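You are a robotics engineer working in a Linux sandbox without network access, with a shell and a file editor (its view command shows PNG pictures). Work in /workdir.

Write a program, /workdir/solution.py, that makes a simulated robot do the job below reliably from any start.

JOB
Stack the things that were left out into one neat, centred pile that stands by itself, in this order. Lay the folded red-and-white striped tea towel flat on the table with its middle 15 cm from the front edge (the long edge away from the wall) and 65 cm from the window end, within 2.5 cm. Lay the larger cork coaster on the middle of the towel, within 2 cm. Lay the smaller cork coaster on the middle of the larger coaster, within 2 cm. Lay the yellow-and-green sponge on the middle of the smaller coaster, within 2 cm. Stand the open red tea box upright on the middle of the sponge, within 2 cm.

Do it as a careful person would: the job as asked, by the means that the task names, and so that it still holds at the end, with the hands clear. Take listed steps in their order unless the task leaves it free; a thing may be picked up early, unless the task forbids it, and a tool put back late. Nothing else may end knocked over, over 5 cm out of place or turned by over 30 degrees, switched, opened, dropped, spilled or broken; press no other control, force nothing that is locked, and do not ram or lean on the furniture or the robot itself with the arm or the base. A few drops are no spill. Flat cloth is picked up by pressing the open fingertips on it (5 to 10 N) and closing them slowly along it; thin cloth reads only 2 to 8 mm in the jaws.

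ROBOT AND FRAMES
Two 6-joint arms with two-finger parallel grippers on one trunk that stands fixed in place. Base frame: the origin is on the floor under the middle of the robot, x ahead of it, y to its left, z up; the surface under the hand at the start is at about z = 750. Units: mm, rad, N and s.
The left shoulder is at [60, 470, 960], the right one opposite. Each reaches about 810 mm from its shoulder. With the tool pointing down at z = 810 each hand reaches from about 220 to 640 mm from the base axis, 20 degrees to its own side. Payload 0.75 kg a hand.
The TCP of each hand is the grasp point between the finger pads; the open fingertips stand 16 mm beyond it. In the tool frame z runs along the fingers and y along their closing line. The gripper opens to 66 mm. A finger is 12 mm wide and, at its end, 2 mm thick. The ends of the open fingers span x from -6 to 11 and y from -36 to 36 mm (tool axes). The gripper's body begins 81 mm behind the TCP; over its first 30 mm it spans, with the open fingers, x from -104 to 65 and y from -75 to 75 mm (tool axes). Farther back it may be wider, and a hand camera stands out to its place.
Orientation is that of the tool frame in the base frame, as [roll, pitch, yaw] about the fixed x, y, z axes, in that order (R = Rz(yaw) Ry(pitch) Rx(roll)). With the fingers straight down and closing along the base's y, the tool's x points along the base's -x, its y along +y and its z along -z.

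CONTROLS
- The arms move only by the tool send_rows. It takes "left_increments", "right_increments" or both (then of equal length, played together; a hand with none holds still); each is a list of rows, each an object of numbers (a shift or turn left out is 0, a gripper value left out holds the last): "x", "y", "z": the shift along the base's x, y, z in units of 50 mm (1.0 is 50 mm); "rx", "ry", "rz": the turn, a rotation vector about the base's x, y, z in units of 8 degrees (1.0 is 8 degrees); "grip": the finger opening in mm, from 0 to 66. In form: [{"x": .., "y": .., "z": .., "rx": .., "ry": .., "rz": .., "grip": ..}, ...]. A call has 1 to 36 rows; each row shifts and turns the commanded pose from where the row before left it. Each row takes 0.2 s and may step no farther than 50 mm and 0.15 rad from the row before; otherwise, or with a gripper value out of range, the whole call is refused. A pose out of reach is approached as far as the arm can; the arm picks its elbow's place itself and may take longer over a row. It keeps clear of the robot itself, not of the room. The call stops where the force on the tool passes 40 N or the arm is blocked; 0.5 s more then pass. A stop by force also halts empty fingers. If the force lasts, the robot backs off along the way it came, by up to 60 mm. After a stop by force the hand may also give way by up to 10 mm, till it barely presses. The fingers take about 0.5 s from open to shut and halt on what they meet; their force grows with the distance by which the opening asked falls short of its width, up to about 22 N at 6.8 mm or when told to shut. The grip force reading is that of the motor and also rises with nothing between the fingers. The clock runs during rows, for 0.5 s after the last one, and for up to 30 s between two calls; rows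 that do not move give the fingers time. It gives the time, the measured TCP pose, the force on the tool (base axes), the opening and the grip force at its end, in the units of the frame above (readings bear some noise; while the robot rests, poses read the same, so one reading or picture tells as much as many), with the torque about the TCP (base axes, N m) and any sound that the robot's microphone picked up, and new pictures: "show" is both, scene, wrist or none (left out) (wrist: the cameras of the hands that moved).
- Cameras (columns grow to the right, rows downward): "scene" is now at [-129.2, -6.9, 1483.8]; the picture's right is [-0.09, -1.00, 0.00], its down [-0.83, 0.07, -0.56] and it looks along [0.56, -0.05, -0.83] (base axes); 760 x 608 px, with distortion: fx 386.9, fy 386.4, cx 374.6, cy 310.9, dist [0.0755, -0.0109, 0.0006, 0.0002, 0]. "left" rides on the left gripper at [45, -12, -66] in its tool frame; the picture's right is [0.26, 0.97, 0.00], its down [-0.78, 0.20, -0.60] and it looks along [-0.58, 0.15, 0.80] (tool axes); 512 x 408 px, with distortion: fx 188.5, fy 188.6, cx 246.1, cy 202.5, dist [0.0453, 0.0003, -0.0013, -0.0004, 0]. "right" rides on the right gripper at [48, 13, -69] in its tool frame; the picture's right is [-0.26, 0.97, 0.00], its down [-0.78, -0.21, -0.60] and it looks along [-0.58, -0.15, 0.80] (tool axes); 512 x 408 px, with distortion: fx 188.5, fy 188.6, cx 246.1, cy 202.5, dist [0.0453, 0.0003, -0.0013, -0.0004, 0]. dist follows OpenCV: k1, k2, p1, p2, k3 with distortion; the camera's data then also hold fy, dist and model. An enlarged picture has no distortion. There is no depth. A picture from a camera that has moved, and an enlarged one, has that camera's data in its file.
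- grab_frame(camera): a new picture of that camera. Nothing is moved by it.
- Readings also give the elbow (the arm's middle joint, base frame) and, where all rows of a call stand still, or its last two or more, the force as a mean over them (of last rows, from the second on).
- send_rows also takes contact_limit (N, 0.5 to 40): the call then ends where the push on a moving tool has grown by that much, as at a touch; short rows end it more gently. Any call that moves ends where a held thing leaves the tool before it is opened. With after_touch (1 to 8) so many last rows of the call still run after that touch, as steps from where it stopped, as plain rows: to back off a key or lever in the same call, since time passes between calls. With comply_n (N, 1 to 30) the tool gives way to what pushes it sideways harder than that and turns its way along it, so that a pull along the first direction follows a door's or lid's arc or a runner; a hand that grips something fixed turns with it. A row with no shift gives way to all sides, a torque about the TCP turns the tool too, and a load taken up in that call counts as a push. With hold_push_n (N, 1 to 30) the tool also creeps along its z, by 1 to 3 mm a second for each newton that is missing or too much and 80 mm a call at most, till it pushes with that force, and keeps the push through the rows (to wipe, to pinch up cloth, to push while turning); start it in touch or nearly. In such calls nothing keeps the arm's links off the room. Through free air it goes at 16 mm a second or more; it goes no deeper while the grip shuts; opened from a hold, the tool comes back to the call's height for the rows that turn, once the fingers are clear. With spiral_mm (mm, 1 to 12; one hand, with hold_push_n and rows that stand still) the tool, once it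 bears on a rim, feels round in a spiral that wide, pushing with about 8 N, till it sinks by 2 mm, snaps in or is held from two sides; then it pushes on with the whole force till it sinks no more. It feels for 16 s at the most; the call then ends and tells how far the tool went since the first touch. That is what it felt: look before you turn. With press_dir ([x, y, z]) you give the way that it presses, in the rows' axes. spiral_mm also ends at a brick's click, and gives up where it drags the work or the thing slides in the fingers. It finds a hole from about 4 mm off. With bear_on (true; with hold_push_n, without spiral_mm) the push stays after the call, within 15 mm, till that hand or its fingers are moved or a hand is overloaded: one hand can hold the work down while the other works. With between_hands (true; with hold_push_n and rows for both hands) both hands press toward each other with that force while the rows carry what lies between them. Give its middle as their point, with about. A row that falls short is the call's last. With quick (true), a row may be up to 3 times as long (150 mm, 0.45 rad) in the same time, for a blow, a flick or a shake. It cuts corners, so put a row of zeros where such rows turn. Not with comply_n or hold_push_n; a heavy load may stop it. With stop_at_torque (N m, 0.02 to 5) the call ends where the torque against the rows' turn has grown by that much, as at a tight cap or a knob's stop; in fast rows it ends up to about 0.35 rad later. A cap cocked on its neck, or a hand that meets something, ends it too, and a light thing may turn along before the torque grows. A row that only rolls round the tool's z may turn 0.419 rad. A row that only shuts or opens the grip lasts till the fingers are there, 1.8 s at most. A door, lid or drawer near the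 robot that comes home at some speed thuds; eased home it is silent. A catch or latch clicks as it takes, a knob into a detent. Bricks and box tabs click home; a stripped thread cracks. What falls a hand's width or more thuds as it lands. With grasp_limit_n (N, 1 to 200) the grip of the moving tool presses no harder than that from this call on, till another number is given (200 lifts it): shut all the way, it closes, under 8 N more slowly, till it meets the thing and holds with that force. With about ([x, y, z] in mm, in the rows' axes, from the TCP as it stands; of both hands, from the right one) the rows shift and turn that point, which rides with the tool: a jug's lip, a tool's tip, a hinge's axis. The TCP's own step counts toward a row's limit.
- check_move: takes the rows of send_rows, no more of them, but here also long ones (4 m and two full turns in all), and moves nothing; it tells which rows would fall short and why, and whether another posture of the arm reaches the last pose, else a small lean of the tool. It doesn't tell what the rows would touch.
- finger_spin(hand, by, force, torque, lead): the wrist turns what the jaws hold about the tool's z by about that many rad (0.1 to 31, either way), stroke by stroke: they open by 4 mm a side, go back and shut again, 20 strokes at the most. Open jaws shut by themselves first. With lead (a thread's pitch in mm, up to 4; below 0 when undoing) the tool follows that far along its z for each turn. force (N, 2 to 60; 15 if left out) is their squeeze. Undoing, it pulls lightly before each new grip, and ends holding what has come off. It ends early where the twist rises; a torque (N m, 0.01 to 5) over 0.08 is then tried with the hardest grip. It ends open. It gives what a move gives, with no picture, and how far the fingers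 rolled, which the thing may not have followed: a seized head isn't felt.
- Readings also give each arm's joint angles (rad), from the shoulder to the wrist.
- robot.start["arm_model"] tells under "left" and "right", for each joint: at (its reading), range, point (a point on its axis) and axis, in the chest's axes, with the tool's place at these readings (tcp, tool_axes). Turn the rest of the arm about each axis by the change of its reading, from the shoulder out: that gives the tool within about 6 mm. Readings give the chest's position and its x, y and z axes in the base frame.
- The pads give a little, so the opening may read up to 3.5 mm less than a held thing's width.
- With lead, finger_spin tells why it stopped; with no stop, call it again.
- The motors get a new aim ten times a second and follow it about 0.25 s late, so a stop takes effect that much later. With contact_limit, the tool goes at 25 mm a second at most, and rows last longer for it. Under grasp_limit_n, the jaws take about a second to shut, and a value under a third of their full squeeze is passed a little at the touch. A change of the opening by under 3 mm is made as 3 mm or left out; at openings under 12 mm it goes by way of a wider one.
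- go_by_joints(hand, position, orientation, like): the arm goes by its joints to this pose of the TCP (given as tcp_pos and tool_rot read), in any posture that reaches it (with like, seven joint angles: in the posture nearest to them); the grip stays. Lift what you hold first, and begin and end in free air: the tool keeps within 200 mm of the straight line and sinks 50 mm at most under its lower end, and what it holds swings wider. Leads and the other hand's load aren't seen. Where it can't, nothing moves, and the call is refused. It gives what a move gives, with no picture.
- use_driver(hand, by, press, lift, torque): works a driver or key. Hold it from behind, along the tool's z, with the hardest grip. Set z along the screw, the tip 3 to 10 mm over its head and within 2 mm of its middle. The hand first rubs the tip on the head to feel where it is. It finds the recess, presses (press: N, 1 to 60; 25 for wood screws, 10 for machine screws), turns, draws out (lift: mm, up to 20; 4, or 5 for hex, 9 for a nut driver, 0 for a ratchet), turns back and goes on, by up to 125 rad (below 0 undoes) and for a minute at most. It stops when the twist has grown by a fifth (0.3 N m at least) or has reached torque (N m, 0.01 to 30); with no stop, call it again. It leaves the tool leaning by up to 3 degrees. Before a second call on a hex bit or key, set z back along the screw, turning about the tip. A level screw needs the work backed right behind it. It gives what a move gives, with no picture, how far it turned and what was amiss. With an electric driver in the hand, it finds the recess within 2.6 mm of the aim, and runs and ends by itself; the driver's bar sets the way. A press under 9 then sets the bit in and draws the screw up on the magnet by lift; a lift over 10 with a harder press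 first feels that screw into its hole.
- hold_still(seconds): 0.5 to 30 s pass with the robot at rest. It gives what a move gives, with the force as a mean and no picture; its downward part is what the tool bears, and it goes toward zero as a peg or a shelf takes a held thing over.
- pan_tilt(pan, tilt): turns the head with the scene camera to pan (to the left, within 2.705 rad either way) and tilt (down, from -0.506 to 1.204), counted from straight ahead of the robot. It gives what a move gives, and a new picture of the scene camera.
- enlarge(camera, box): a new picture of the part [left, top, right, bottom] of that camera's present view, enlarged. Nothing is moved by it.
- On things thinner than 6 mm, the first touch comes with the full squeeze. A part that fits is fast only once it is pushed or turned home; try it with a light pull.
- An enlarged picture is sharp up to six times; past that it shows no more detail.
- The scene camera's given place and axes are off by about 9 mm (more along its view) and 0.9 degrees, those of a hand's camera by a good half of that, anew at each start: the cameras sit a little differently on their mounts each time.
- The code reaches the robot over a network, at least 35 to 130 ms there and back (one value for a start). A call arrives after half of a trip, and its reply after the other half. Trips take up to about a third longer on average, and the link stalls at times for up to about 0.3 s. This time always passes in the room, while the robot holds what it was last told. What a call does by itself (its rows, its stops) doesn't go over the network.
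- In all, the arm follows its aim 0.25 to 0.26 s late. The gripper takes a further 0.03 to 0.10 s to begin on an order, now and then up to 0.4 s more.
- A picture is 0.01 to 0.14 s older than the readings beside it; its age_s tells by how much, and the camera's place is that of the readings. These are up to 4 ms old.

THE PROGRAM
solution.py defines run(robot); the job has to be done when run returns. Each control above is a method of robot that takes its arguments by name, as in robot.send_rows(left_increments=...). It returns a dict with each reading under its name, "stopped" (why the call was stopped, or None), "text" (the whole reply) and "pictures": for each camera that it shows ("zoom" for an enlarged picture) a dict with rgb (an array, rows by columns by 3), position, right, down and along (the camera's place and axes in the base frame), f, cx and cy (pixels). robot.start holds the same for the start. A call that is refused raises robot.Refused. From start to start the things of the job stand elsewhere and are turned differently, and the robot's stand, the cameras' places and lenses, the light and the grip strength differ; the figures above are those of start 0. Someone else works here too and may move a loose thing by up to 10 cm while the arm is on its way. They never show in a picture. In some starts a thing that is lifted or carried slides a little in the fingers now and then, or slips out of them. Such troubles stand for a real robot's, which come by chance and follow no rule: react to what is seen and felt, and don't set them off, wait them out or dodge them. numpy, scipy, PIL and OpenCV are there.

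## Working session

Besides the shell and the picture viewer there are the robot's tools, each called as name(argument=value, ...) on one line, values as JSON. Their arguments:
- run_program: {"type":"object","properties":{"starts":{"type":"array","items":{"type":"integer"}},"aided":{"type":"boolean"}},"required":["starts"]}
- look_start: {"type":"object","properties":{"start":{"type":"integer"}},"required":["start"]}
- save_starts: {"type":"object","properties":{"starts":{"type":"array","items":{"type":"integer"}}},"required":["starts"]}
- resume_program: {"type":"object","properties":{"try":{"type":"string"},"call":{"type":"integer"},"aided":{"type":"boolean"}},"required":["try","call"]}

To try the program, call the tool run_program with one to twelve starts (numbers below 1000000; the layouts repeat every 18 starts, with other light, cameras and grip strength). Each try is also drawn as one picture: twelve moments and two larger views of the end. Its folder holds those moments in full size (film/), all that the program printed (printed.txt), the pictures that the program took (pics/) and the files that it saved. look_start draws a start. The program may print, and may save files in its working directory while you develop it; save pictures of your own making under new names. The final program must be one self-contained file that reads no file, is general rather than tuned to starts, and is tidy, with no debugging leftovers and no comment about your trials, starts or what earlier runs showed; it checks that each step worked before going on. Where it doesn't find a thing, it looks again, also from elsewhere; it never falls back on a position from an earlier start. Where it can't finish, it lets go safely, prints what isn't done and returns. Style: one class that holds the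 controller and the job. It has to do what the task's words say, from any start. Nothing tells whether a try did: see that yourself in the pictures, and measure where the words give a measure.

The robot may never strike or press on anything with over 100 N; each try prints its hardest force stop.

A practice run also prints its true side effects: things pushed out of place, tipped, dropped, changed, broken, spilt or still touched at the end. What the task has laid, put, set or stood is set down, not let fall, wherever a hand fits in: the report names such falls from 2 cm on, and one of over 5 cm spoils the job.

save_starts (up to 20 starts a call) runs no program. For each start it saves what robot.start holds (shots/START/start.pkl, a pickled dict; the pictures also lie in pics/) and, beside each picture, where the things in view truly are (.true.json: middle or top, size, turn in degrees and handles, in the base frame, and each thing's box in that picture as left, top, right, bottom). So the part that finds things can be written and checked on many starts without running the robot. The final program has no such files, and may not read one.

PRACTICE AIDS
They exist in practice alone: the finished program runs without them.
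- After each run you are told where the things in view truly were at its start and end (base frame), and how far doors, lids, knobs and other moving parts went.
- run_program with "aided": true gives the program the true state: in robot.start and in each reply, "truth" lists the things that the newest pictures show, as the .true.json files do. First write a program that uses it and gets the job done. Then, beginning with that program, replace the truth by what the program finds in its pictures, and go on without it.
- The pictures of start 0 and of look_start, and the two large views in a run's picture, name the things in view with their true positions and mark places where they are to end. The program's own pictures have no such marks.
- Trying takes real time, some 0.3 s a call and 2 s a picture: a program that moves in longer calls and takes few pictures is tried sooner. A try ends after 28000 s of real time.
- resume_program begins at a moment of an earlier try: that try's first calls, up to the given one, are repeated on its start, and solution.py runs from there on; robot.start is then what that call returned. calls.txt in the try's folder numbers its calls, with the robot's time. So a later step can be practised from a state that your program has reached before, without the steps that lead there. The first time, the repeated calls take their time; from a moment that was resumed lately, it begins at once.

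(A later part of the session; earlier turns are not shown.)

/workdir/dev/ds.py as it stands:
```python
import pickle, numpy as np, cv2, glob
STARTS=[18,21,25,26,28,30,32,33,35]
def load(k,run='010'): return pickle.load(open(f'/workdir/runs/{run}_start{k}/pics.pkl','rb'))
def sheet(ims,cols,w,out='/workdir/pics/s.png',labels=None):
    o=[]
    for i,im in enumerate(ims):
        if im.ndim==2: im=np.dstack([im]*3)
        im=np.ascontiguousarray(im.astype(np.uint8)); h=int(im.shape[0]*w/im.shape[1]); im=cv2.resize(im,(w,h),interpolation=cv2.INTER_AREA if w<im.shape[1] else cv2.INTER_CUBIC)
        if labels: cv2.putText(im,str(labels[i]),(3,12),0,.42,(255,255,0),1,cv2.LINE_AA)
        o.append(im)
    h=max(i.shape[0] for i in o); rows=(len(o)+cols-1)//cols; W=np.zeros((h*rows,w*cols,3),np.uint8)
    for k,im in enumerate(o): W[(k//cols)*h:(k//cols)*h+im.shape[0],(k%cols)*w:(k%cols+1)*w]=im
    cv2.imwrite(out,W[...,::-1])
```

```bash
cd /workdir; sed -n 1,520p dev/final.py
```

```text
"""Stacks the tea towel, the two coasters, the sponge and the tea box into one centred pile.

Things are found by their colours and located by fitting their outlines. The scene camera
measures the table, whatever is carried and the pile; the left hand's camera guides the
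close grasps. Lengths are in mm.
"""
from contextlib import suppress
from types import SimpleNamespace as Record

import cv2
import numpy as np
from scipy.spatial.transform import Rotation

DEG = np.pi / 180
AHEAD, LEFT, UP = np.eye(3)


# ---------------------------------------------------------------- geometry

def turn(vector):
    return Rotation.from_rotvec(vector).as_matrix()


def turn_of(rot):
    return Rotation.from_matrix(rot).as_rotvec()


def unit(vector):
    return vector / np.linalg.norm(vector)


def onto(a, b):
    """The smallest turn that takes the unit vector a to b."""
    axis = np.cross(a, b)
    return turn(axis * np.arctan2(np.linalg.norm(axis), a @ b) / (np.linalg.norm(axis) + 1e-12))


def heading(angle):
    return np.array([np.cos(angle), np.sin(angle), 0.])


def bearing(vector):
    return np.arctan2(vector[1], vector[0])


def wrap(angle, period):
    return (angle + period / 2) % period - period / 2


def apart(a, b):
    return np.linalg.norm((a - b)[:2])


def at_height(point, z):
    return np.array([point[0], point[1], z])


def lengthwise(thing):
    """The way along a thing's length that points to the left."""
    return heading(wrap(bearing(thing.rot[:, 0]) - 90 * DEG, 180 * DEG) + 90 * DEG)


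def tool(azimuth, pitch, roll=0.):
    """Tool orientation with the fingers along the azimuth and pitched below the horizontal."""
    return turn(UP * azimuth) @ turn(LEFT * pitch) @ turn(AHEAD * roll) @ TOOL_AXES


def slab(length, width, corner, *heights):
    """Points of a rectangle with round corners, at each of the heights."""
    count = 48 if 2 * corner >= width else 16
    ring = heading(0)[:2] @ turn(np.outer(np.arange(.5, count) * 2 * np.pi / count, UP))[:, :2, :2]
    ring = ring * corner + np.sign(ring) * [length / 2 - corner, width / 2 - corner]
    return np.vstack([np.c_[ring, np.full(count, z)] for z in heights])


def grid(centre, span, step):
    axes = [c + np.arange(-(s // step), s // step + 1) * step for c, s in zip(centre, span)]
    return np.stack(np.meshgrid(*axes), -1).reshape(-1, 3)


# ---------------------------------------------------------------- the robot

SIDE = {'left': -1, 'right': 1}
SHOULDER = {'left': np.array([60., 470., 960.]), 'right': np.array([60., -470., 960.])}
UPPER_ARM, UPPER_BEND, FOREARM, HAND = 305.85, .19595, 300., 199.7
TOOL_AXES = np.array([[0., 0., 1.], [0., 1., 0.], [-1., 0., 0.]])
TIP = np.array([2.5, 0., 16.])
OPEN = 66.
STAND_SHADOW = 238.
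HEAD_PAN, HEAD_TILT = -.1, .85
HAND_PARTS = [slab(60, 150, 5, -81, -111), slab(70, 80, 5, -111, -210),
              slab(74, 50, 5, -81, -140) - 67 * AHEAD, slab(30, 50, 5, -55, -100) + 50 * AHEAD]


def fingers(opening, length):
    """The last part of both fingers as wedges, in the tool frame."""
    end = np.array([[-2.5, .2, 16], [7.5, .2, 16], [-1.5, 2.2, 16], [7.5, 2.2, 16]])
    flare = np.array([[-12.8, 3.3, -36], [7.2, 3.3, -36], [-8.8, 15.4, -36], [7.2, 15.4, -36]]) / 36
    wedge = np.vstack([end, end + flare * length]) + LEFT * opening / 2
    return [wedge, wedge * [1, -1, 1]]


def chain(hand, q):
    """Elbow, wrist and tool orientation at the joint angles q."""
    side = SIDE[hand]
    swivel = turn(UP * side * q[0])
    elbow = SHOULDER[hand] + swivel @ turn(LEFT * (q[1] + UPPER_BEND))[:, 2] * UPPER_ARM
    forearm = swivel @ turn(LEFT * (q[1] + q[2] - np.pi / 2))
    rot = forearm @ Rotation.from_euler('XYX', [side * q[3], q[4], side * q[5]]).as_matrix() @ TOOL_AXES
    return elbow, elbow + forearm[:, 0] * FOREARM, rot


def pose_at(hand, q):
    _, wrist, rot = chain(hand, q)
    return wrist + HAND * rot[:, 2], rot


def stretch(hand, tcp, rot):
    """How far the wrist is from the shoulder, as a share of the arm's length."""
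    return np.linalg.norm(tcp - HAND * rot[:, 2] - SHOULDER[hand]) / (UPPER_ARM + FOREARM)


def rows_for(shift, spin, step):
    """Equal rows that make up a shift and a turn."""
    count = int(max(np.linalg.norm(shift) / step, np.linalg.norm(spin) / .145)) + 1
    values = (np.r_[shift / 50, spin / (8 * DEG)] / count).tolist()
    return [dict(zip(('x', 'y', 'z', 'rx', 'ry', 'rz'), values)) for _ in range(count)]


def joints_for(hand, tcp, rot, forearm_roll=0.):
    """Joint angles for a pose, in the wrist posture nearest to the given roll of the forearm."""
    if not .1 < stretch(hand, tcp, rot) < .9997:
        raise RuntimeError('a pose is out of reach')
    side, wrist = SIDE[hand], tcp - HAND * rot[:, 2] - SHOULDER[hand]
    span = np.linalg.norm(wrist)
    rise, swivel = np.arcsin(wrist[2] / span), bearing(wrist)
    lean = np.pi / 2 - rise - UPPER_BEND - np.arccos(
        (UPPER_ARM**2 + span**2 - FOREARM**2) / (2 * UPPER_ARM * span))
    dip = np.arccos((FOREARM**2 + span**2 - UPPER_ARM**2) / (2 * FOREARM * span)) - rise
    rest = (turn(UP * swivel) @ turn(LEFT * dip)).T @ rot @ TOOL_AXES.T
    postures = [np.array([side * swivel, lean, dip - lean + np.pi / 2,
                          side * np.arctan2(k * rest[1, 0], -k * rest[2, 0]),
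                          k * np.arccos(np.clip(rest[0, 0], -1, 1)),
                          side * np.arctan2(k * rest[0, 1], k * rest[0, 2])]) for k in (1, -1)]
    return min(postures, key=lambda q: abs(q[3] - forearm_roll))


def friction_lags(hand, q):
    """How far each joint trails its command, going up (first row) and going down."""
    elbow, wrist, rot = chain(hand, q)
    masses = [(1., (SHOULDER[hand] + elbow) / 2), (.9, (elbow + wrist) / 2), (.9, wrist + 80 * rot[:, 2])]
    load = 9.81e-3 * sum(m * (p - SHOULDER[hand]) for m, p in masses) @ heading(SIDE[hand] * q[0])
    return DEG * np.array([[.15, .53 - .093 * load, .15, .2, .13, .2],
                           [-.18, -.72 - .237 * load, -.9, -.2, -.38, -.2]])


# ---------------------------------------------------------------- the things

TABLE = 750.
FROM_FRONT, FROM_WINDOW = 150., 650.
CENTRED = 12.
TRIES = 5

# shape: convex body about the middle; half: half the height; period: turn that leaves it alike;
# bridge: widest gap in its colour; slack: how far its real outline strays from the shape;
# plain: share of its outline that shows when nothing hides it; play: how far it may sag and tilt in the hand.
TOWEL = Record(name='tea towel', colour='red', half=8.5, period=90 * DEG, bridge=18, slack=3., plain=.5,
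               shape=slab(156, 156, 6, -8, 3))
COASTER = Record(name='coaster', colour='cork', half=3., period=0., bridge=3, slack=1., plain=.72,
                 play=(8, 6, 6), shape=slab(100, 100, 50, -2, 2))
BOTH_COASTERS = Record(**{**vars(COASTER), 'shape': slab(100, 100, 50, -8, 2)})
SPONGE = Record(name='sponge', colour='sponge', half=16., period=180 * DEG, bridge=3, slack=1.2, plain=.65,
                play=(7, 6, 6), shape=np.vstack([slab(95, 64.5, 8, -14, 14), slab(93, 62.5, 8, -16, 16)]))
BOX = Record(name='tea box', colour='carton', half=39., period=180 * DEG, bridge=9, slack=2.5, plain=.6,
             play=(4, 2, .7), shape=np.vstack([slab(136, 65, 3, -37), slab(134, 67, 3, 12), slab(125, 50, 3, 42)]))
ORDER = [TOWEL, COASTER, COASTER, SPONGE, BOX]


def lying_turns(kind):
    return [turn(UP * angle) for angle in np.arange(0, kind.period + 1e-3, 15 * DEG)]


def body(kind, seen):
    return seen.at + kind.shape @ seen.rot.T


# ---------------------------------------------------------------- pictures

def make_view(picture):
    """A picture with its camera, white-balanced and sorted into the things' colours."""
    rgb = cv2.GaussianBlur(picture['rgb'].astype(np.float32), (0, 0), 1.) + 4
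    glare = np.clip((rgb[..., 0] - 200) / 40, 0, 1)
    some = rgb[::4, ::4].reshape(-1, 3)
    plain = some[(some.max(1) < 1.35 * some.min(1)) & (some.sum(1) >= np.percentile(some.sum(1), 40))]
    rgb /= np.median(plain, 0) if len(plain) else some.mean()
    warm, gold = np.log(rgb[..., 0] / rgb[..., 1]), np.log(rgb[..., 1] / rgb[..., 2])
    hue, vivid, light = np.arctan2(gold, warm) / DEG, np.hypot(warm, gold), rgb.mean(2)

    def band(low, high, least, most=9.):
        return (hue > low) & (hue < high) & (vivid > least) & (vivid < most)

    red = band(-15, 22, .25)
    colours = dict(red=red, cork=band(42, 68 + 14 * glare, .22, .8), finger=(light < .6) & (vivid < .25),
                   sponge=band(72 + 8 * glare, 165, .27) & ~band(60, 80, .85),
                   carton=red | band(30, 100, .1, .3) & (light < .8))
    return Record(position=np.array(picture['position'], float),
                  axes=np.column_stack([picture[k] for k in ('right', 'down', 'along')]),
                  focal=np.array([picture['f'], picture.get('fy', picture['f'])]),
                  centre=np.array([picture['cx'], picture['cy']]),
                  dist=np.array(picture.get('dist', np.zeros(5)), float),
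                  raw=picture['rgb'], rgb=rgb, colours=colours, blind=np.zeros_like(light))


def flatten(view, points):
    local = (points - view.position) @ view.axes
    return local[..., :2] / np.maximum(local[..., 2:], 5)


def project(view, points):
    x, y = np.moveaxis(np.clip(flatten(view, points), -2.5, 2.5), -1, 0)
    k1, k2, p1, p2, _ = view.dist
    r = x * x + y * y
    k = 1 + k1 * r + k2 * r * r
    return view.centre + view.focal * np.stack([x * k + 2 * p1 * x * y + p2 * (r + 2 * x * x),
                                                y * k + 2 * p2 * x * y + p1 * (r + 2 * y * y)], -1)


def rays(view, pixels):
    flat = ((pixels - view.centre) / view.focal).reshape(-1, 1, 2)
    flat = cv2.undistortPoints(flat, np.eye(3), view.dist)[:, 0]
    return np.c_[flat, np.ones(len(flat))] @ view.axes.T


def scale_at(view, point):
    """Pixels per mm."""
    return view.focal[0] / max((point - view.position) @ view.axes[:, 2], 40)


def sample(image, pixels, outside=0):
    return cv2.remap(image, pixels.astype(np.float32), None, cv2.INTER_LINEAR, borderValue=outside)


def outline(view, points, gap=2.):
    """Evenly spread spots on a convex body's silhouette, their pixels and outward normals."""
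    ring = points[cv2.convexHull(flatten(view, points).astype(np.float32), returnPoints=False)[:, 0]]
    ring = np.vstack([ring, ring[:1]])
    way = np.r_[0, np.cumsum(np.linalg.norm(np.diff(ring, axis=0), axis=1))]
    marks = np.arange(gap / 2, way[-1] - .1, gap)
    spots, ahead = (np.column_stack([np.interp(marks + d, way, c) for c in ring.T]) for d in (0, .05))
    pixels = project(view, spots)
    along = project(view, ahead) - pixels
    return spots, pixels, along[:, ::-1] * [1, -1] / (np.linalg.norm(along, axis=1, keepdims=True) + 1e-9)


def blank_out(view, points, margin):
    """Marks what lies behind a convex body, and a margin of pixels round it, as not seen."""
    polygon = [np.int32(outline(view, points)[1])]
    cv2.fillPoly(view.blind, polygon, 1)
    cv2.polylines(view.blind, polygon, True, 1, int(2 * margin) + 1)


def trace(view, mask, pixels, normals, reach):
    """How far along each normal the mask ends, whether it does, and whether the spot is seen."""
    steps = np.arange(-reach - 4, reach + 5)
    lines = pixels[:, None] + steps[:, None] * normals[:, None]
    inside, blind = (np.lib.stride_tricks.sliding_window_view(a, 9, axis=1)
                     for a in (sample(mask, lines), sample(view.blind, lines, 1)))
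    fall, clear = inside @ np.sign(np.arange(4, -5, -1)) / 4, blind.max(-1) < .5
    rgb = sample(view.rgb, lines)
    contrast = np.linalg.norm(rgb[:, 5:-3] - rgb[:, 3:-5], axis=-1)
    score = clear * (fall > .45) * fall * contrast
    best = np.argmax(score * np.exp(-.7 * (steps[4:-4] / reach)**2), 1)
    peak = (np.abs(np.arange(2 * reach + 1) - best[:, None]) <= 1) * contrast**3
    return peak @ steps[4:-4] / (peak.sum(1) + 1e-12), score.max(1) > .02, clear[:, reach]


def fit(view, mask, parts, at, rot, spread, twist, slack, gap=2.):
    """Shifts and turns convex parts until their silhouettes lie on the mask's edges.

    spread (mm) and twist (degrees) tell how well the given pose is known about each axis.
    The result's share is how much of the outline was matched, its support how much of what
    could be seen.
    """
    prior = np.r_[spread * np.ones(3), twist * np.ones(3) * DEG]**-2
    first_at, first_rot = at, rot
    scale = scale_at(view, at)
    allowed = max(2., slack * scale)
    for reach in np.maximum(scale * np.array([12, 12, 8, 8, 5, 5, 3, 3, 2, 2]), 2 * allowed).astype(int):
        outlines = [outline(view, at + part @ rot.T, gap) for part in parts]
        spots, pixels, normals = map(np.vstack, zip(*outlines))
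        offset, found, seen = trace(view, mask, pixels, normals, reach)
        if found.sum() < 10:
            return Record(at=at, rot=rot, support=0., share=0.)
        spots, pixels, normals, offset = spots[found], pixels[found], normals[found], offset[found]
        slope = np.column_stack([((project(view, spots + .1 * axis) - pixels) * normals).sum(1) / .1
                                 for axis in np.eye(3)])
        slope = np.c_[slope, np.cross(spots - at, slope)]
        pull, step = prior * np.r_[first_at - at, turn_of(first_rot @ rot.T)], np.zeros(6)
        for width in np.maximum(reach / np.array([1, 2, 3, 3]), allowed):
            weighted = slope.T * gap / 2 / allowed**2 / (1 + ((offset - slope @ step) / width)**2)**2
            step = np.linalg.solve(weighted @ slope + np.diag(prior), weighted @ offset + pull)
        at, rot = at + step[:3], turn(step[3:]) @ rot
    matched = np.sum(np.abs(offset - slope @ step) < allowed)
    return Record(at=at, rot=rot, support=matched / np.sum(seen | found), share=matched / len(seen))


def locate(view, kind, places, rots, spread, twist, count=1):
    """Fits of a thing, best first, begun from those of the poses that its colour fills best."""
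    middle = places.mean(0)
    size = int(kind.bridge * scale_at(view, middle)) | 1
    mask = cv2.morphologyEx(view.colours[kind.colour].astype(np.float32), cv2.MORPH_CLOSE, np.ones((size, size)))
    hopeful = np.where(view.blind > 0, .4, mask).astype(np.float32)
    scores = []
    for rot in rots:
        rim = outline(view, middle + kind.shape @ rot.T, 12.)[0] - middle
        core, inner, outer = (sample(hopeful, project(view, places[:, None] + k * rim), .4).mean(1)
                              for k in (.5, .85, 1.15))
        scores.append(core / 2 + inner - outer)
    best, scores, fits = np.argmax(scores, 0), np.max(scores, 0), []
    while len(fits) < count and scores.max() > .35:
        i = scores.argmax()
        fits.append(fit(view, mask, [kind.shape], places[i], rots[best[i]], spread, twist, kind.slack))
        scores[np.linalg.norm(places - places[i], axis=1) < 70] = 0
    return sorted(fits, key=lambda found: -found.share)


def level(view):
    """The turn of the camera that makes the room's straight edges run along the base's axes."""
    ends = cv2.createLineSegmentDetector().detect(cv2.cvtColor(view.raw, cv2.COLOR_RGB2GRAY))[0].reshape(-1, 4)
    length = np.linalg.norm(ends[:, :2] - ends[:, 2:], axis=1)
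    ends, length = ends[length > 25], length[length > 25]
    planes = np.cross(rays(view, ends[:, :2]), rays(view, ends[:, 2:]))
    planes /= np.linalg.norm(planes, axis=1, keepdims=True)
    fix = np.zeros(3)
    for width in DEG * np.array([1.5, 1.5, 1, 1, .6, .6, .4, .4]):
        normals = planes @ turn(fix).T
        axes = np.eye(3)[np.abs(normals).argmin(1)]
        miss, slope = (normals * axes).sum(1), np.cross(normals, axes)
        weighted = slope.T * (np.minimum(length, 150) / 30)**2 / (1 + (miss / width)**2)**2
        fix = fix - np.linalg.solve(weighted @ slope + np.eye(3), weighted @ miss + fix)
    return turn(fix)


def table_edge(view, origin, outward, far, half_length, faint=.2):
    """The first long straight edge where the light top ends: a point on it and its normal.

    The top's own edge may be only faint times as strong as that of the table's side just beyond it.
    """
    steps, along = np.arange(0, far, 1.5), np.linspace(-half_length, half_length, 61)
    slants = [turn(UP * angle) @ outward for angle in np.arange(-7, 7.1, .5) * DEG]
    wide = int(np.ceil(1.2 / scale_at(view, origin)))
    shade, drops = np.ascontiguousarray(view.rgb[..., 2]), []
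    for normal in slants:
        pixels = project(view, origin + steps[:, None] * normal + along[:, None, None] * np.cross(UP, normal))
        values = np.ma.masked_array(sample(shade, pixels), sample(view.blind, pixels, 1) > 0)
        drop = values[:, :-2 * wide] - values[:, 2 * wide:]
        drops.append(np.ma.median(drop, 0).filled(0) * (drop.count(0) > 15))
    drops = np.array(drops)
    strong = np.flatnonzero(drops.max(0) > .18)
    if not len(strong):
        raise RuntimeError("the table's edge is not to be seen")
    first = max(strong[0] - 14, 0)
    drops = drops[:, first:strong[0] + 30]
    slant = drops.max(1).argmax()
    profile = np.r_[drops[slant], 0]
    step = np.argmax((profile[:-1] > faint * profile.max()) & (profile[:-1] > profile[1:]))
    return Record(at=origin + steps[first + step + wide] * slants[slant], normal=slants[slant])


# ---------------------------------------------------------------- controller and job

class PileJob:
    """Drives the two soft arms and builds the pile.

    All places are kept as the scene camera sees them. Hand poses are those of the middle between
    the fingertips; offset and skew tell how a hand's readings differ from that, as last seen.
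    """

    def __init__(self, robot):
        self.robot = robot
        self.state = dict(robot.start)
        self.aim = {hand: self.tcp(hand) for hand in SIDE}
        self.trim = {hand: np.zeros((2, 6)) for hand in SIDE}
        self.skew = {hand: np.eye(3) for hand in SIDE}
        self.offset = {hand: np.zeros(3) for hand in SIDE}
        self.mount = {hand: Record(share=0.) for hand in SIDE}
        self.head_turn, self.head_shift = np.eye(3), np.zeros(3)
        self.scene = self.goal = self.holder = self.right_aim = None
        self.pile, self.stands, self.trail, self.hidden = [], [], [], []

    # ------------------------------------------------------------ moving

    def call(self, control, **arguments):
        try:
            reply = getattr(self.robot, control)(**arguments)
        except self.robot.Refused as refusal:
            raise RuntimeError('%s was refused (%s)' % (control, refusal)) from refusal
        self.state.update(reply)
        return reply

    def tcp(self, hand):
        return (np.array(self.state[hand + '_tcp_pos'], float),
                Rotation.from_euler('xyz', self.state[hand + '_tool_rot']).as_matrix())

    def joints(self, hand):
        return np.delete(self.state[hand + '_joint angles'], 2)

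    def opening(self, hand):
        return self.state[hand + '_opening']

    def squeeze(self, hand):
        return self.state[hand + '_grasp_force']

    def pose(self, hand):
        tcp, rot = self.tcp(hand)
        rot = self.skew[hand] @ rot
        return tcp + rot @ TIP - self.offset[hand], rot

    def as_read(self, hand, tip, rot):
        return tip - rot @ TIP + self.offset[hand], self.skew[hand].T @ rot

    def in_reach(self, hand, tip, rot):
        """The place, drawn toward the shoulder as far as the arm needs."""
        while stretch(hand, *self.as_read(hand, tip, rot)) > .975:
            tip = tip + 5 * unit(SHOULDER[hand] - tip)
        return tip

    def holds(self, hand):
        return self.opening(hand) > 1.5 and self.squeeze(hand) > .6

    def check_hold(self, hand):
        if self.holder == hand and not self.holds(hand):
            raise RuntimeError('the %s hand has lost its hold' % hand)

    def play(self, hand, rows, **options):
        """Plays rows; False where they ended early because the hold on a thing changed."""
        for i in range(0, len(rows), 36):
            stopped = self.call('send_rows', **{hand + '_increments': rows[i:i + 36]}, **options)['stopped']
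            if stopped:
                self.aim[hand] = self.tcp(hand)
                if 'left the tool' not in stopped:
                    raise RuntimeError('the %s arm was stopped (%s)' % (hand, stopped))
                return False
        return True

    def move(self, hand, tip, rot, step=20., count=None, grip=None, free=True):
        """A straight move, with each joint's command set ahead by what it trails.

        A free move, which touches nothing, also trims the model of these lags.
        """
        if self.holder == hand:
            self.trail.append(self.pose(hand))
        end, end_rot = self.as_read(hand, tip, rot)
        start, start_rot = self.tcp(hand)
        swing = turn_of(end_rot @ start_rot.T)
        count = count or int(max(np.linalg.norm(end - start) / step, np.linalg.norm(swing) / .1)) + 1
        q = mark = joints_for(hand, start, start_rot, self.joints(hand)[3])
        lag, way, commands = joints_for(hand, *self.aim[hand], q[3]) - q, np.zeros(6), []
        for share in np.arange(1, count + 1) / count:
            ahead = joints_for(hand, start + (end - start) * share, turn(swing * share) @ start_rot, q[3])
            moved = np.abs(ahead - mark) > .06 * DEG
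            way, mark = np.where(moved, np.sign(ahead - mark), way), np.where(moved, ahead, mark)
            new_lag = np.select([way > 0, way < 0], list(friction_lags(hand, ahead) + self.trim[hand]), lag)
            if not commands and np.abs(new_lag - lag).max() > .8 * DEG:
                commands.append(pose_at(hand, q + new_lag))
            q, lag = ahead, new_lag
            commands.append(pose_at(hand, q + lag))
        rows = []
        for (here, here_rot), (there, there_rot) in zip([self.aim[hand]] + commands, commands):
            rows += rows_for(there - here, turn_of(there_rot @ here_rot.T), 48.)
        if grip is not None:
            for row, width in zip(rows, np.linspace(self.opening(hand), grip, len(rows) + 1)[1:]):
                row['grip'] = float(np.clip(width, 0, OPEN))
        if not self.play(hand, rows + [{}]):
            self.check_hold(hand)
            return self.move(hand, tip, rot, step, count, grip, free)
        self.aim[hand] = commands[-1]
        self.check_hold(hand)
        if free:
            miss = q - joints_for(hand, *self.tcp(hand), q[3])
            miss[[3, 5]] *= abs(np.sin(q[4]))
            self.trim[hand] = np.clip(self.trim[hand] + .8 * miss * [way > 0, way < 0], -.8 * DEG, .8 * DEG)

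    def settle(self, hand, tip, rot, within=1.5, step=15.):
        for _ in range(4):
            self.move(hand, tip, rot, step)
            if np.linalg.norm(self.pose(hand)[0] - tip) < within:
                break

    def swing_to(self, hand, tip, rot):
        """Goes by the joints, high above the table; this also sets the command anew."""
        if np.linalg.norm(turn_of(rot @ self.pose(hand)[1].T)) > 30 * DEG:
            self.skew[hand], self.offset[hand] = np.eye(3), np.zeros(3)
        q = joints_for(hand, *self.as_read(hand, tip, rot))
        q = q + np.where(q > self.joints(hand), *friction_lags(hand, q))
        tcp, rot = pose_at(hand, q)
        reply = self.call('go_by_joints', hand=hand, position=tcp.tolist(), like=np.insert(q, 2, 0).tolist(),
                          orientation=Rotation.from_matrix(rot).as_euler('xyz').tolist())
        self.aim[hand] = self.tcp(hand) if reply['stopped'] else (tcp, rot)
        if reply['stopped']:
            raise RuntimeError('the %s arm was stopped (%s)' % (hand, reply['stopped']))

    def grip(self, hand, *widths, wait=3, **options):
        if not self.play(hand, [{'grip': float(width)} for width in widths] + [{}] * wait, **options):
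            self.play(hand, [{'grip': float(widths[-1])}] + [{}] * wait, **options)

    def lift_off(self, hand):
        """Lifts a pressing hand, whose command has crept, and sets the command anew.

        The soft arm unloads along a line that slants away from the shoulder.
        """
        start = self.pose(hand)[0]
        slant = UP + .35 * heading(bearing(start - SHOULDER[hand]))
        self.play(hand, rows_for(35 * slant, np.zeros(3), 7.))
        for _ in range(4):
            if self.pose(hand)[0][2] < start[2] + 40:
                self.play(hand, rows_for(35 * UP, np.zeros(3), 10.))
        tip, rot = self.pose(hand)
        self.swing_to(hand, self.in_reach(hand, tip + 50 * UP, rot), rot)
```

```bash
cd /workdir; sed -n 520,1000p dev/final.py; cat dev/tail.py; cat dev/mk.py; cat dev/show.py
```

```text
    def rise(self, hand, height=950.):
        tip, rot = self.pose(hand)
        if tip[2] < height - 30:
            self.move(hand, self.in_reach(hand, at_height(tip, height), rot), rot, step=25., free=False)

    def park(self, hand):
        """Takes the hand up and aside, out of the scene camera's way."""
        place = np.array([320., -430. * SIDE[hand], 1055.])
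        if np.linalg.norm(self.pose(hand)[0] - place) > 40:
            self.rise(hand)
            self.swing_to(hand, place, tool(0, 90 * DEG))

    # ------------------------------------------------------------ looking

    def scene_view(self, picture):
        view = make_view(picture)
        view.position, view.axes = view.position + self.head_shift, view.axes @ self.head_turn
        for hand in SIDE:
            tip, rot = self.pose(hand)
            for part in fingers(self.opening(hand), 90) + HAND_PARTS:
                blank_out(view, tip + (part - TIP) @ rot.T, 5 * scale_at(view, tip))
        for part in self.hidden:
            blank_out(view, part, 2)
        return view

    def survey(self, pan=HEAD_PAN):
        self.scene = self.scene_view(self.call('pan_tilt', pan=pan, tilt=HEAD_TILT)['pictures']['scene'])

    def close_up(self, point, radius=150.):
        height, width = self.scene.blind.shape
        half = max(radius * scale_at(self.scene, point), width / 12) * np.array([1, height / width])
        middle = np.clip(project(self.scene, point), half, [width, height] - half)
        box = np.r_[middle - half, middle + half].astype(int).tolist()
        return self.scene_view(self.call('enlarge', camera='scene', box=box)['pictures']['zoom'])

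    def hand_view(self, hand):
        """A picture of a hand's camera, whose place on the hand is found from the fingers in it."""
        view = make_view(self.call('grab_frame', camera=hand)['pictures'][hand])
        tcp, rot = self.tcp(hand)
        view.position, view.axes = rot.T @ (view.position - tcp), rot.T @ view.axes
        if self.mount[hand].share < .6:
            seen = Record(at=np.zeros(3))
            for _ in range(2):
                seen = fit(view, view.colours['finger'].astype(np.float32), fingers(self.opening(hand), 30),
                           seen.at, np.eye(3), 6., .3, .5, gap=1.)
            self.mount[hand] = max(seen, self.mount[hand], key=lambda found: found.share)
        mount = self.mount[hand]
        view.position, view.axes = mount.rot.T @ (view.position - mount.at), mount.rot.T @ view.axes
        for finger in fingers(self.opening(hand), 60):
            blank_out(view, finger, 3 if mount.share > .45 else 12)
        tip, rot = self.pose(hand)
        view.position, view.axes = tip + rot @ (view.position - TIP), rot @ view.axes
        return view

    def hand_look(self, hand, kind, thing, span):
        """Finds a level thing with a hand's camera and learns from it where the hand really is."""
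        view = self.hand_view(hand)
        places = grid(thing.at, [span, span, span / 2], span / 7)
        fits = locate(view, kind, places, [thing.rot], 15., [3 / kind.slack, 3 / kind.slack, 6.])
        if not fits or fits[0].support < .6 or fits[0].share < .3:
            raise RuntimeError('the %s is not where it was' % kind.name)
        seen, (tip, rot) = fits[0], self.pose(hand)
        fix = thing.rot @ seen.rot.T if kind.period else onto(seen.rot[:, 2], UP)
        self.skew[hand] = fix @ self.skew[hand]
        self.offset[hand] = self.offset[hand] + self.pose(hand)[0] - thing.at - fix @ (tip - seen.at)
        view.position, view.axes = thing.at + fix @ (view.position - seen.at), fix @ view.axes
        return view

    def measure(self, kind, at, rot=None, span=30., rise=.5, tilt=(.2, .2), least=None):
        """Where the scene camera sees a thing near a place, or None; rise and tilt are its freedom."""
        view = self.close_up(at)
        for other, seen in self.pile:
            if seen.at[2] > at[2] + 2 or (other is kind and seen.at[2] < at[2] - 2):
                blank_out(view, body(other, seen), 3)
        rots = lying_turns(kind) if rot is None else [turn(UP * angle * DEG) @ rot for angle in (0, -10, 10)]
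        fits = locate(view, kind, grid(at, [span, span, 0], 4.), rots, [20., 20., rise], [*tilt, 10.])
        return fits[0] if fits and fits[0].share > (least or kind.plain) else None

    def confirm(self, kind, seen, within):
        """Looks once more at a thing, as someone may have moved it."""
        again = self.measure(kind, seen.at, seen.rot, least=.25)
        if not again or apart(again.at, seen.at) > within:
            raise RuntimeError('the %s is not where it was' % kind.name)
        return again

    def search(self, kind, count, height, rise):
        """Up to count things of a kind in the scene camera's view, other than on the pile."""
        places = grid([480., 0., height], [330., 580., 0.], 10.)
        if self.pile and kind is not TOWEL:
            places = places[np.linalg.norm(project(self.scene, places) - project(self.scene, self.top()), axis=1)
                            > 55 * scale_at(self.scene, self.top())]
        found = []
        for rough in locate(self.scene, kind, places, lying_turns(kind), [20., 20., rise], [.2, .2, 10.], count + 3):
            if len(found) < count and rough.share > .3:
                seen = self.measure(kind, rough.at, rough.rot, 12., rise)
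                if seen and all(apart(seen.at, other.at) > 20 for other in found):
                    found.append(seen)
        return found

    def find(self, kind):
        """The next thing of a kind for the pile, looked for also with the head turned to both sides.

        The coasters look alike in size, so the one nearer to the window is taken as the larger.
        """
        count = max(sum(other is kind for other in ORDER[len(self.pile):]), 1)
        height, rise = (TABLE + 80, 60.) if kind is COASTER else (TABLE + kind.half, .5)
        found = []
        for aside in (0, .4, -.4):
            self.survey(HEAD_PAN + aside)
            found = max(found, self.search(kind, count, height, rise), key=len)
            if len(found) == count:
                break
        if aside:
            self.survey()
        if not found:
            raise RuntimeError('the %s is not to be seen' % kind.name)
        return min(found, key=lambda seen: seen.at[1])

    def top(self):
        """The middle of the pile's top, or the towel's place while there is no pile."""
        if not self.pile:
            return self.goal
        kind, seen = self.pile[-1]
        return seen.at + UP * kind.half

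    def on_pile(self, kind):
        """The thing, if it lies on top of the pile."""
        at = self.top() + kind.half * UP
        if self.pile and self.pile[-1][0] is kind:
            return self.measure(kind, at, span=60., least=.2) or self.measure(BOTH_COASTERS, at)
        return self.measure(kind, at, span=60.)

    def calibrate_head(self):
        """Levels the scene camera by the room's edges and takes its height from the sponge's size."""
        self.survey()
        self.head_turn = self.scene.axes.T @ level(self.scene) @ self.scene.axes
        self.survey()
        for sponge in self.search(SPONGE, 1, TABLE + SPONGE.half, 12.):
            self.head_shift = UP * (TABLE + SPONGE.half - sponge.at[2])

    # ------------------------------------------------------------ towel

    def find_goal(self, towel):
        """The towel's place, measured from the table's window end and front edge.

        Where the robot's own stand may hide the front edge, the hand's camera looks at it.
        """
        window = table_edge(self.scene, np.array([towel.at[0] + 200, 0, TABLE]), -LEFT, 1100, 250)
        front = table_edge(self.scene, np.array([towel.at[0] + 50, 0, TABLE]), -AHEAD, 500, 400)
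        if front.at[0] < STAND_SHADOW:
            self.hidden = [np.array([front.at[0] - 50, towel.at[1], TABLE]) + slab(100, 300, 1, 0)]
            towel = self.confirm(TOWEL, towel, 20)
            self.swing_to('left', np.array([front.at[0] + 25, towel.at[1], 990.]), tool(-15 * DEG, 90 * DEG))
            view = self.hand_look('left', TOWEL, towel, 56.)
            blank_out(view, body(TOWEL, towel), 6)
            edge = table_edge(view, at_height(towel.at, TABLE), -AHEAD, 400, 200, faint=.7)
            front.at = front.at + front.normal * np.clip((edge.at - front.at) @ front.normal, 0, 45)
            self.skew['left'], self.offset['left'] = np.eye(3), np.zeros(3)
            self.park('left')
            self.confirm(TOWEL, towel, 5)
        normals = np.array([window.normal, front.normal])
        reaches = [window.at @ window.normal - FROM_WINDOW, front.at @ front.normal - FROM_FRONT]
        return np.r_[np.linalg.solve(normals[:, :2], reaches), TABLE]

    def slide(self, kind, seen, goal, spin=0.):
        """Presses the open fingertips on a flat thing and slides it to the goal, turning it by spin.

        A towel that already bears something is pressed on its border.
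        """
        azimuth, top = bearing(goal - SHOULDER['left']) - spin, seen.at + kind.half * UP
        if kind is TOWEL and self.pile[1:]:
            azimuth += wrap(bearing(seen.rot[:, 0]) - azimuth, TOWEL.period)
            top = top - 66 * heading(azimuth)
        rot = tool(azimuth, 78 * DEG)
        self.swing_to('left', top + 140 * UP, rot)
        if self.pile:
            self.hand_look('left', *self.pile[0], 42.)
        self.move('left', top + 15 * UP, rot, grip=OPEN)
        seen = self.confirm(kind, seen, 10)
        pressing = dict(hold_push_n=6, press_dir=[0, 0, -1])
        try:
            self.play('left', [{}] * 8, **pressing)
            for _ in range(3):
                tip, rot = self.pose('left')
                self.play('left', rows_for(at_height(goal - seen.at, 0), UP * spin, 10.) + [{}], **pressing)
                moved = at_height(self.pose('left')[0] - tip, 0)
                seen, spin = self.measure(kind, seen.at + moved, turn(UP * spin) @ seen.rot, least=.25), 0.
                if not seen or apart(seen.at, goal) < 5:
                    break
        finally:
            self.lift_off('left')

    def lay_towel(self, towel):
        """Slides the towel, which lies flat already, to its place and squares it to the table."""
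        if self.goal is None:
            self.goal = self.find_goal(towel)
        self.slide(TOWEL, towel, self.goal, -wrap(bearing(towel.rot[:, 0]), TOWEL.period))

    def follow_towel(self):
        """Looks where the pile's towel is now, and tells how far that is from its place."""
        before = self.pile[0][1]
        now = self.measure(TOWEL, before.at, before.rot, least=.3) or self.find(TOWEL)
        if apart(now.at, before.at) > 5:
            spin = turn(UP * wrap(bearing(now.rot[:, 0]) - bearing(before.rot[:, 0]), TOWEL.period))
            self.pile = [(kind, Record(at=now.at + spin @ (seen.at - before.at), rot=spin @ seen.rot))
                         for kind, seen in self.pile]
        return apart(now.at, self.goal)

    def keep_pile(self):
        """Draws the pile back by its towel if it has been shifted."""
        if self.pile and self.follow_towel() > CENTRED + 5:
            self.slide(*self.pile[0], self.goal)
            self.let_go()
            self.follow_towel()

    # ------------------------------------------------------------ carrying

    def take_hold(self, hand):
        self.holder, self.trail = hand, []
        self.check_hold(hand)

    def in_hand(self, hand, seen):
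        """How a thing sits in the hand."""
        tip, rot = self.pose(hand)
        return Record(at=rot.T @ (seen.at - tip), rot=rot.T @ seen.rot)

    def carry(self, hand, kind, held, spin=0.):
        """Carries the held thing low over the table, forth or back first, and lifts it only beside the pile.

        On the way it is turned by half of spin; the hand's orientation for the whole turn is returned.
        """
        tip, rot = self.pose(hand)
        (x, y, z), target = tip + rot @ held.at, self.top()
        side, high = np.clip(y, target[1] - 190, target[1] + 190), target[2] + kind.half + 26
        if side == y:
            way = [(x, y, high), (target[0], y, high)]
        else:
            way = [(x, y, z + 28), (target[0], y, z + 28), (target[0], side, z + 28), (target[0], side, high)]
        for leg, place in enumerate(way):
            turned = turn(UP * spin / 2 * min(leg, 1)) @ rot
            self.move(hand, place - turned @ held.at, turned, step=12., free=False)
        return turn(UP * spin) @ rot

    def watch(self, hand, kind, held, freedom=1.):
        """How the thing sits in the hand now, as far as the scene camera can tell."""
        tip, rot = self.pose(hand)
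        rise, *tilt = freedom * np.array(kind.play)
        seen = self.measure(kind, tip + rot @ held.at, rot @ held.rot, 28., rise, tilt, least=.3)
        return self.in_hand(hand, seen) if seen else held

    def lower(self, hand, kind, held, rot, target, normal, gaps, azimuth=None):
        """Lowers the held thing on to the target, a point on the pile's top, correcting as it goes."""
        for gap in gaps:
            rot = onto((rot @ held.rot)[:, 2], normal) @ rot
            if azimuth is not None:
                rot = turn(UP * wrap(azimuth - bearing((rot @ held.rot)[:, 0]), kind.period)) @ rot
            depth = -(kind.shape @ (rot @ held.rot)[2]).min()
            tip = target + (depth + gap) * UP - rot @ held.at
            if gap == gaps[-1]:
                self.move(hand, tip, rot, step=4., free=False)
            else:
                self.settle(hand, tip, rot, 2.5)
                held = self.watch(hand, kind, held, 1. if gap == gaps[0] else .3)
        return held

    # ------------------------------------------------------------ coasters

    def pinch_coaster(self, coaster):
        """Takes a raised coaster by its overhanging rim, with the fingers nearly level."""
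        azimuth = bearing(coaster.at - SHOULDER['left']) - 13 * DEG
        rot, inward = tool(azimuth, 20 * DEG, -90 * DEG), heading(azimuth)
        self.swing_to('left', coaster.at - 110 * inward + 110 * UP, rot)
        self.grip('left', OPEN)
        for back, up, span in ((105, 50, 42.), (72, 10, 14.), (58, 3, 10.)):
            self.settle('left', coaster.at - back * inward + up * UP, rot, span / 4, step=12.)
            self.hand_look('left', COASTER, coaster, span)
        self.settle('left', coaster.at - 41.5 * inward + .5 * UP, rot, 2., step=6.)
        self.grip('left', 50, 38, 28, 20, 14, 0, wait=4, grasp_limit_n=200)
        self.take_hold('left')
        self.move('left', self.pose('left')[0] + 50 * UP, rot, step=8., free=False)
        return Record(at=41.5 * UP, rot=onto(UP, LEFT * np.sign(rot[2, 1])))

    def lay_coaster(self, coaster):
        """Brings a raised coaster to the pile, or centres one that lies there already."""
        if apart(coaster.at, self.top()) < 90 and coaster.at[2] < TABLE + 40:
            return self.slide(COASTER, coaster, self.top())
        if coaster.at[2] < TABLE + 40:
            raise RuntimeError('the coaster lies flat on the table')
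        self.stands.append(coaster.at)
        held = self.pinch_coaster(coaster)
        inward = heading(-50 * DEG)
        rot = tool(-50 * DEG, 24 * DEG, -90 * DEG)
        normal = turn(24 * DEG * np.cross(UP, inward)) @ UP
        target = self.top() - inward
        self.move('left', at_height(target, self.pose('left')[0][2] - 20) - rot @ held.at, rot, step=15.)
        self.lower('left', COASTER, held, rot, target, normal, (90, 14, -3))
        tip, rot = self.pose('left')
        self.holder = None
        self.move('left', tip + 6 * inward, rot, count=15, grip=60, free=False)
        self.move('left', tip - 25 * inward + 3 * UP, rot, step=5., free=False)
        self.move('left', tip - 35 * inward + 70 * UP, rot, grip=OPEN)
        self.swing_to('left', tip - 35 * inward + 170 * UP, tool(-50 * DEG, 50 * DEG, -90 * DEG))

    # ------------------------------------------------------------ sponge

    def best_corner(self, sponge):
        """A top corner of the sponge and the tool's orientation for it.

        Best is one that faces the robot and the pile, within reach and clear of the coasters' stands.
        """
        options = []
        for signs in np.array([[1, 1, 0], [1, -1, 0], [-1, 1, 0], [-1, -1, 0]]):
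            corner = sponge.at + sponge.rot @ (signs * [48, 33, 0]) + SPONGE.half * UP
            inward = heading(bearing(-sponge.rot @ signs))
            crowded = any(apart(corner, stand) < 130 for stand in self.stands)
            for pitch in (76, 64, 52):
                rot = tool(bearing(inward), pitch * DEG)
                far = stretch('left', corner + 26 * inward + 50 * UP - rot @ TIP, rot) > .97
                options.append((pitch + inward @ [40, 12, 0] - 200 * crowded - 400 * far, corner, inward, rot))
        return max(options, key=lambda option: option[0])[1:]

    def take_sponge(self, sponge):
        """Pinches the sponge across a corner, as it is as wide as the open jaws."""
        corner, inward, rot = self.best_corner(sponge)
        self.swing_to('left', self.in_reach('left', corner + 150 * UP, rot), rot)
        self.grip('left', OPEN)
        for up, span in ((50, 42.), (12, 14.)):
            self.settle('left', corner + 20 * inward + up * UP, rot, span / 4)
            self.hand_look('left', SPONGE, sponge, span)
        self.settle('left', corner + 20 * inward - 24 * UP, rot, 2.5, step=6.)
        self.move('left', corner + 26 * inward - 24 * UP, rot, step=4., free=False)
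        self.grip('left', 50, 38)
        if self.squeeze('left') < 2.8:
            self.grip('left', 33)
        self.take_hold('left')
        return self.in_hand('left', sponge)

    def release_sponge(self, held):
        """Backs out of the sponge's corner and sees that it doesn't cling to a finger."""
        self.holder = None
        tip, rot = self.pose('left')
        outward = -heading(bearing(rot[:, 2]))
        for _ in range(3):
            self.grip('left', 46, 56, OPEN)
            lying = self.measure(SPONGE, self.top() + SPONGE.half * UP, rot @ held.rot, least=.25)
            self.move('left', tip + 14 * outward + 3 * UP, rot, step=4., free=False)
            self.move('left', tip + 22 * outward + 22 * UP, rot, step=6., free=False)
            again = lying and self.measure(SPONGE, lying.at, lying.rot, least=.25)
            if not lying or (again and apart(again.at, lying.at) < 9):
                return
            self.move('left', tip + 14 * outward, rot, step=6., free=False)
            self.move('left', tip, rot, step=4., free=False)
            self.grip('left', 50)
        raise RuntimeError('the sponge clings to a finger')

    def lay_sponge(self, sponge):
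        """Lays the sponge along the table, turned so that the hand ends on its own side of the pile."""
        held = self.take_sponge(sponge)
        azimuth = bearing(self.pose('left')[1][:, 2])
        spin = wrap(azimuth - bearing(sponge.rot[:, 0]), 180 * DEG) - 90 * DEG - azimuth
        rot = self.carry('left', SPONGE, held, spin)
        self.release_sponge(self.lower('left', SPONGE, held, rot, self.top(), UP, (26, 12, 2), 90 * DEG))

    # ------------------------------------------------------------ tea box

    def aim_right_hand(self, rot):
        """Learns where the right hand really is from one look at the sponge on the pile."""
        above = self.top() + [-10, -70, 170]
        self.swing_to('right', self.in_reach('right', above, rot), rot)
        if self.right_aim is None:
            self.move('right', self.top() + [0, -25, 70], rot, grip=OPEN)
            self.hand_look('right', *self.pile[-1], 42.)
            self.right_aim = self.skew['right'], self.offset['right']
            self.move('right', self.in_reach('right', above, rot), rot)
        self.skew['right'], self.offset['right'] = self.right_aim

    def lay_box(self, box):
        """Carries the open box by its near wall and stands it along the sponge."""
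        along = lengthwise(box)
        rot = tool(bearing(along), 62 * DEG)
        wall = box.at - 28 * np.cross(along, UP) + BOX.half * UP
        self.aim_right_hand(rot)
        self.move('right', self.in_reach('right', wall + 100 * UP, rot), rot, step=30.)
        self.move('right', wall + 50 * UP, rot, grip=42)
        self.settle('right', wall + 18 * UP, rot, 2.5)
        self.confirm(BOX, box, 6)
        self.move('right', wall - 22 * UP, rot, step=6., free=False)
        self.grip('right', 0, wait=7, grasp_limit_n=10)
        self.take_hold('right')
        held = self.in_hand('right', box)
        rot = self.carry('right', BOX, held)
        self.lower('right', BOX, held, rot, self.top(), UP, (26, 9, -3), bearing(self.pile[-1][1].rot[:, 0]))
        self.holder = None
        self.grip('right', 16, 23, 30)
        tip, rot = self.pose('right')
        self.move('right', tip + 60 * UP, rot, step=6., free=False)

    # ------------------------------------------------------------ the job

    def let_go(self):
        """Puts back what a hand still holds, the way it came, and takes the hands away."""
        holder, self.holder = self.holder, None
        if holder and self.holds(holder):
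            for tip, rot in reversed(self.trail):
                self.move(holder, tip, rot, step=10., free=False)
            self.grip(holder, min(self.opening(holder) + 25, OPEN))
        for hand in SIDE:
            tip, rot = self.pose(hand)
            if tip[2] < 920:
                self.move(hand, self.in_reach(hand, tip - 45 * rot[:, 2], rot), rot, step=8., free=False)
            self.park(hand)

    def stack(self, kind, lay):
        """Lays a thing on the pile, and anew until it is seen to lie centred there."""
        seen = None
        for _ in range(TRIES):
            try:
                if not seen:
                    self.keep_pile()
                lay(seen or self.find(kind))
            except RuntimeError as trouble:
                print('Looking again, as %s.' % trouble)
            self.let_go()
            seen = self.goal is not None and self.on_pile(kind)
            if seen and apart(seen.at, self.top()) < CENTRED:
                self.pile.append((kind, seen))
                return
        raise RuntimeError('the %s does not come to its place' % kind.name)

    def run(self):
        ways = [self.lay_towel, self.lay_coaster, self.lay_coaster, self.lay_sponge, self.lay_box]
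        try:
            self.let_go()
            self.calibrate_head()
            for kind, lay in zip(ORDER, ways):
                self.stack(kind, lay)
            if self.follow_towel() > CENTRED + 10:
                raise RuntimeError('the pile has shifted from its place')
            print('The pile stands.')
        except RuntimeError as trouble:
            with suppress(RuntimeError):
                self.let_go()
            print('Not done, as %s.' % trouble)
            for kind in ORDER[len(self.pile):]:
                print('Not in its place: %s.' % kind.name)


def run(robot):
    PileJob(robot).run()


# ======== development tail (not part of the final program) ========
import re, pickle, traceback, time
np.set_printoptions(precision=1, suppress=True, linewidth=200)
_LOG, _VIEWS, _T = [], [], {}
def _say(*a): _LOG.append(re.sub(r'\[ +', '[', re.sub(' +', ' ', ' '.join(str(x) for x in a))))
_fit, _make, _edge = fit, make_view, table_edge
def make_view(p):
    v = _make(p); v.no = len(_VIEWS); _VIEWS.append(dict(picture=p, fits=[], state=_T.get('state'), truth=_T.get('truth'), call=_T.get('n'))); return v
def fit(view, mask, parts, at, rot, *a, **k):
    r = _fit(view, mask, parts, at, rot, *a, **k); V = _VIEWS[view.no]
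    V['blind'] = np.packbits(view.blind > 0); V['cam'] = (view.position, view.axes)
    V['fits'].append(dict(px=[outline(view, r.at + p @ r.rot.T)[1] for p in parts], at=r.at, rot=r.rot, at0=at, rot0=rot, support=r.support, share=r.share)); return r
def table_edge(*a, **k):
    r = _edge(*a, **k); _say('   edge', r.at, r.normal * 100); return r
def _brief(x):
    if isinstance(x, Record):
        if hasattr(x, 'name'): return x.name
        if hasattr(x, 'no'): return 'view%d' % x.no
        if hasattr(x, 'at'): return '<%s yaw %.0f tilt %.1f%s>' % (x.at, bearing(x.rot[:, 0]) / DEG, np.arccos(np.clip(x.rot[2, 2], -1, 1)) / DEG, ' sup %.2f sh %.2f' % (x.support, x.share) if hasattr(x, 'share') else '')
    if isinstance(x, np.ndarray) and x.ndim == 2: return 'R'
    if isinstance(x, list): return '[' + ', '.join(_brief(y) for y in x) + ']'
    return str(x)
def _true(kind, near):
    c = [t for t in _T.get('truth') or [] if kind.name in t['name']]
    if not c: return ''
    t = min(c, key=lambda t: np.linalg.norm(np.array(t['centre']) - near)); return 'TRUE %s yaw %s tilt %s' % (t['centre'], t.get('yaw'), t.get('tilt'))
def _wrap(name):
    f = getattr(PileJob, name)
    def g(self, *a, **k):
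        if name.startswith(('lay_', 'take_s', 'pinch', 'slide', 'let_go', 'lower', 'rescue', 'release')): _say('==', name, *map(_brief, a[:2]))
        try: r = f(self, *a, **k)
        except Exception as e:
            if not getattr(e, 'told', 0): _say('!!', name, repr(e)); e.told = 1
            raise
        if name in ('move', 'swing_to', 'grip'):
            h = a[0]; _say('  #%d' % _T['n'], name, h[0], self.pose(h)[0], '' if name == 'grip' else self.pose(h)[0] - a[1], 'F', np.round(self.state[h + '_wrist_force']), 'op', self.opening(h), self.state[h + '_grasp_force'], np.round(self.joints(h) / DEG).astype(int))
        elif name == 'measure': _say(' v%d measure' % (len(_VIEWS) - 1), a[0].name, 'exp', a[1], _brief(r), _true(a[0], a[1]))
        elif name == 'hand_look': F = _VIEWS[-1]['fits'][-1]; _say(' v%d look' % (len(_VIEWS) - 1), a[1].name, 'off', self.offset[a[0]], 'skew', turn_of(self.skew[a[0]]) / DEG, 'sup %.2f sh %.2f' % (F['support'], F['share']), 'mount %.2f' % self.mount[a[0]].share, self.mount[a[0]].at)
        elif name == 'calibrate_head': _say('head', turn_of(self.head_turn) / DEG * 10, self.head_shift)
        elif name in ('find_goal', 'watch'): _say('  ', name, _brief(r))
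        return r
    setattr(PileJob, name, g)
for _n in [n for n in vars(PileJob) if n in ('move', 'swing_to', 'grip', 'measure', 'hand_look', 'hand_view', 'calibrate_head', 'find_goal', 'watch', 'slide', 'let_go', 'lower') or n.startswith(('lay_', 'take_s', 'pinch', 'rescue', 'release'))]: _wrap(_n)
_call = PileJob.call
def _logged(self, control, **k):
    r = _call(self, control, **k); _T['n'] = _T.get('n', 0) + 1; _T['state'] = {k: v for k, v in self.state.items() if k not in ('pictures', 'text', 'truth', 'arm_model')}
    if r.get('pictures'): _T['truth'] = r.get('truth')
    if r.get('stopped'): _say('  STOP', r['stopped'][:75], '|', r['text'][:0])
    if 'sound' in r and r['sound']: _say('  SOUND', r['sound'])
    return r
PileJob.call = _logged
def run(robot):
    job = PileJob(robot)
    try: (EXPERIMENT if 'EXPERIMENT' in globals() else PileJob.run)(job)
    except Exception: _say(traceback.format_exc()); print(traceback.format_exc()[-400:])
    finally:
        _say('t', job.state['t']); open('log.txt', 'w').write('\n'.join(_LOG) + '\n')
        for V in _VIEWS: V['picture'] = dict(V['picture'], rgb=cv2.imencode('.png', V['picture']['rgb'])[1])
        pickle.dump(_VIEWS, open('views.pkl', 'wb'))
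import sys
s=open('/workdir/dev/final.py').read()
if 'clean' not in sys.argv:
    s+=open('/workdir/dev/tail.py').read()
    for f in sys.argv[1:]: s+='\n'+open(f).read()
open('/workdir/solution.py','w').write(s); compile(s,'solution.py','exec')
# python3 dev/show.py RUNDIR cols width v1 v2-v5 ...
import sys; sys.path.insert(0,'/workdir/dev')
from ds import *
def views(run):
    V=pickle.load(open(f'/workdir/runs/{run}/views.pkl','rb'))
    for v in V: v['picture']['rgb']=cv2.imdecode(v['picture']['rgb'],1)
    return V
def drawn(v):
    im=v['picture']['rgb'].copy()
    if 'blind' in v:
        b=np.unpackbits(v['blind'])[:im.shape[0]*im.shape[1]].reshape(im.shape[:2]); cv2.drawContours(im,cv2.findContours(b,cv2.RETR_LIST,cv2.CHAIN_APPROX_NONE)[0],-1,(60,60,255),1)
    for f in v['fits']:
        for px in f['px']:
            for p in px[::2]: cv2.circle(im,tuple(np.int32(np.round(p))),1,(0,255,255),-1)
    return im
if __name__=='__main__':
    ims=[];lab=[]; cols,w=int(sys.argv[1]),int(sys.argv[2])
    for a in sys.argv[3:]:
        if '_' in a: V=views(a); r=a; continue
        for i in (range(int(a.split('-')[0]),min(int(a.split('-')[1])+1,len(V))) if '-' in a else [int(a)]):
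            ims.append(drawn(V[i])); lab.append(f'{r[-8:]} v{i} '+' '.join('%.2f'%f['share'] for f in V[i]['fits']))
    sheet(ims,cols,w,labels=lab)
```

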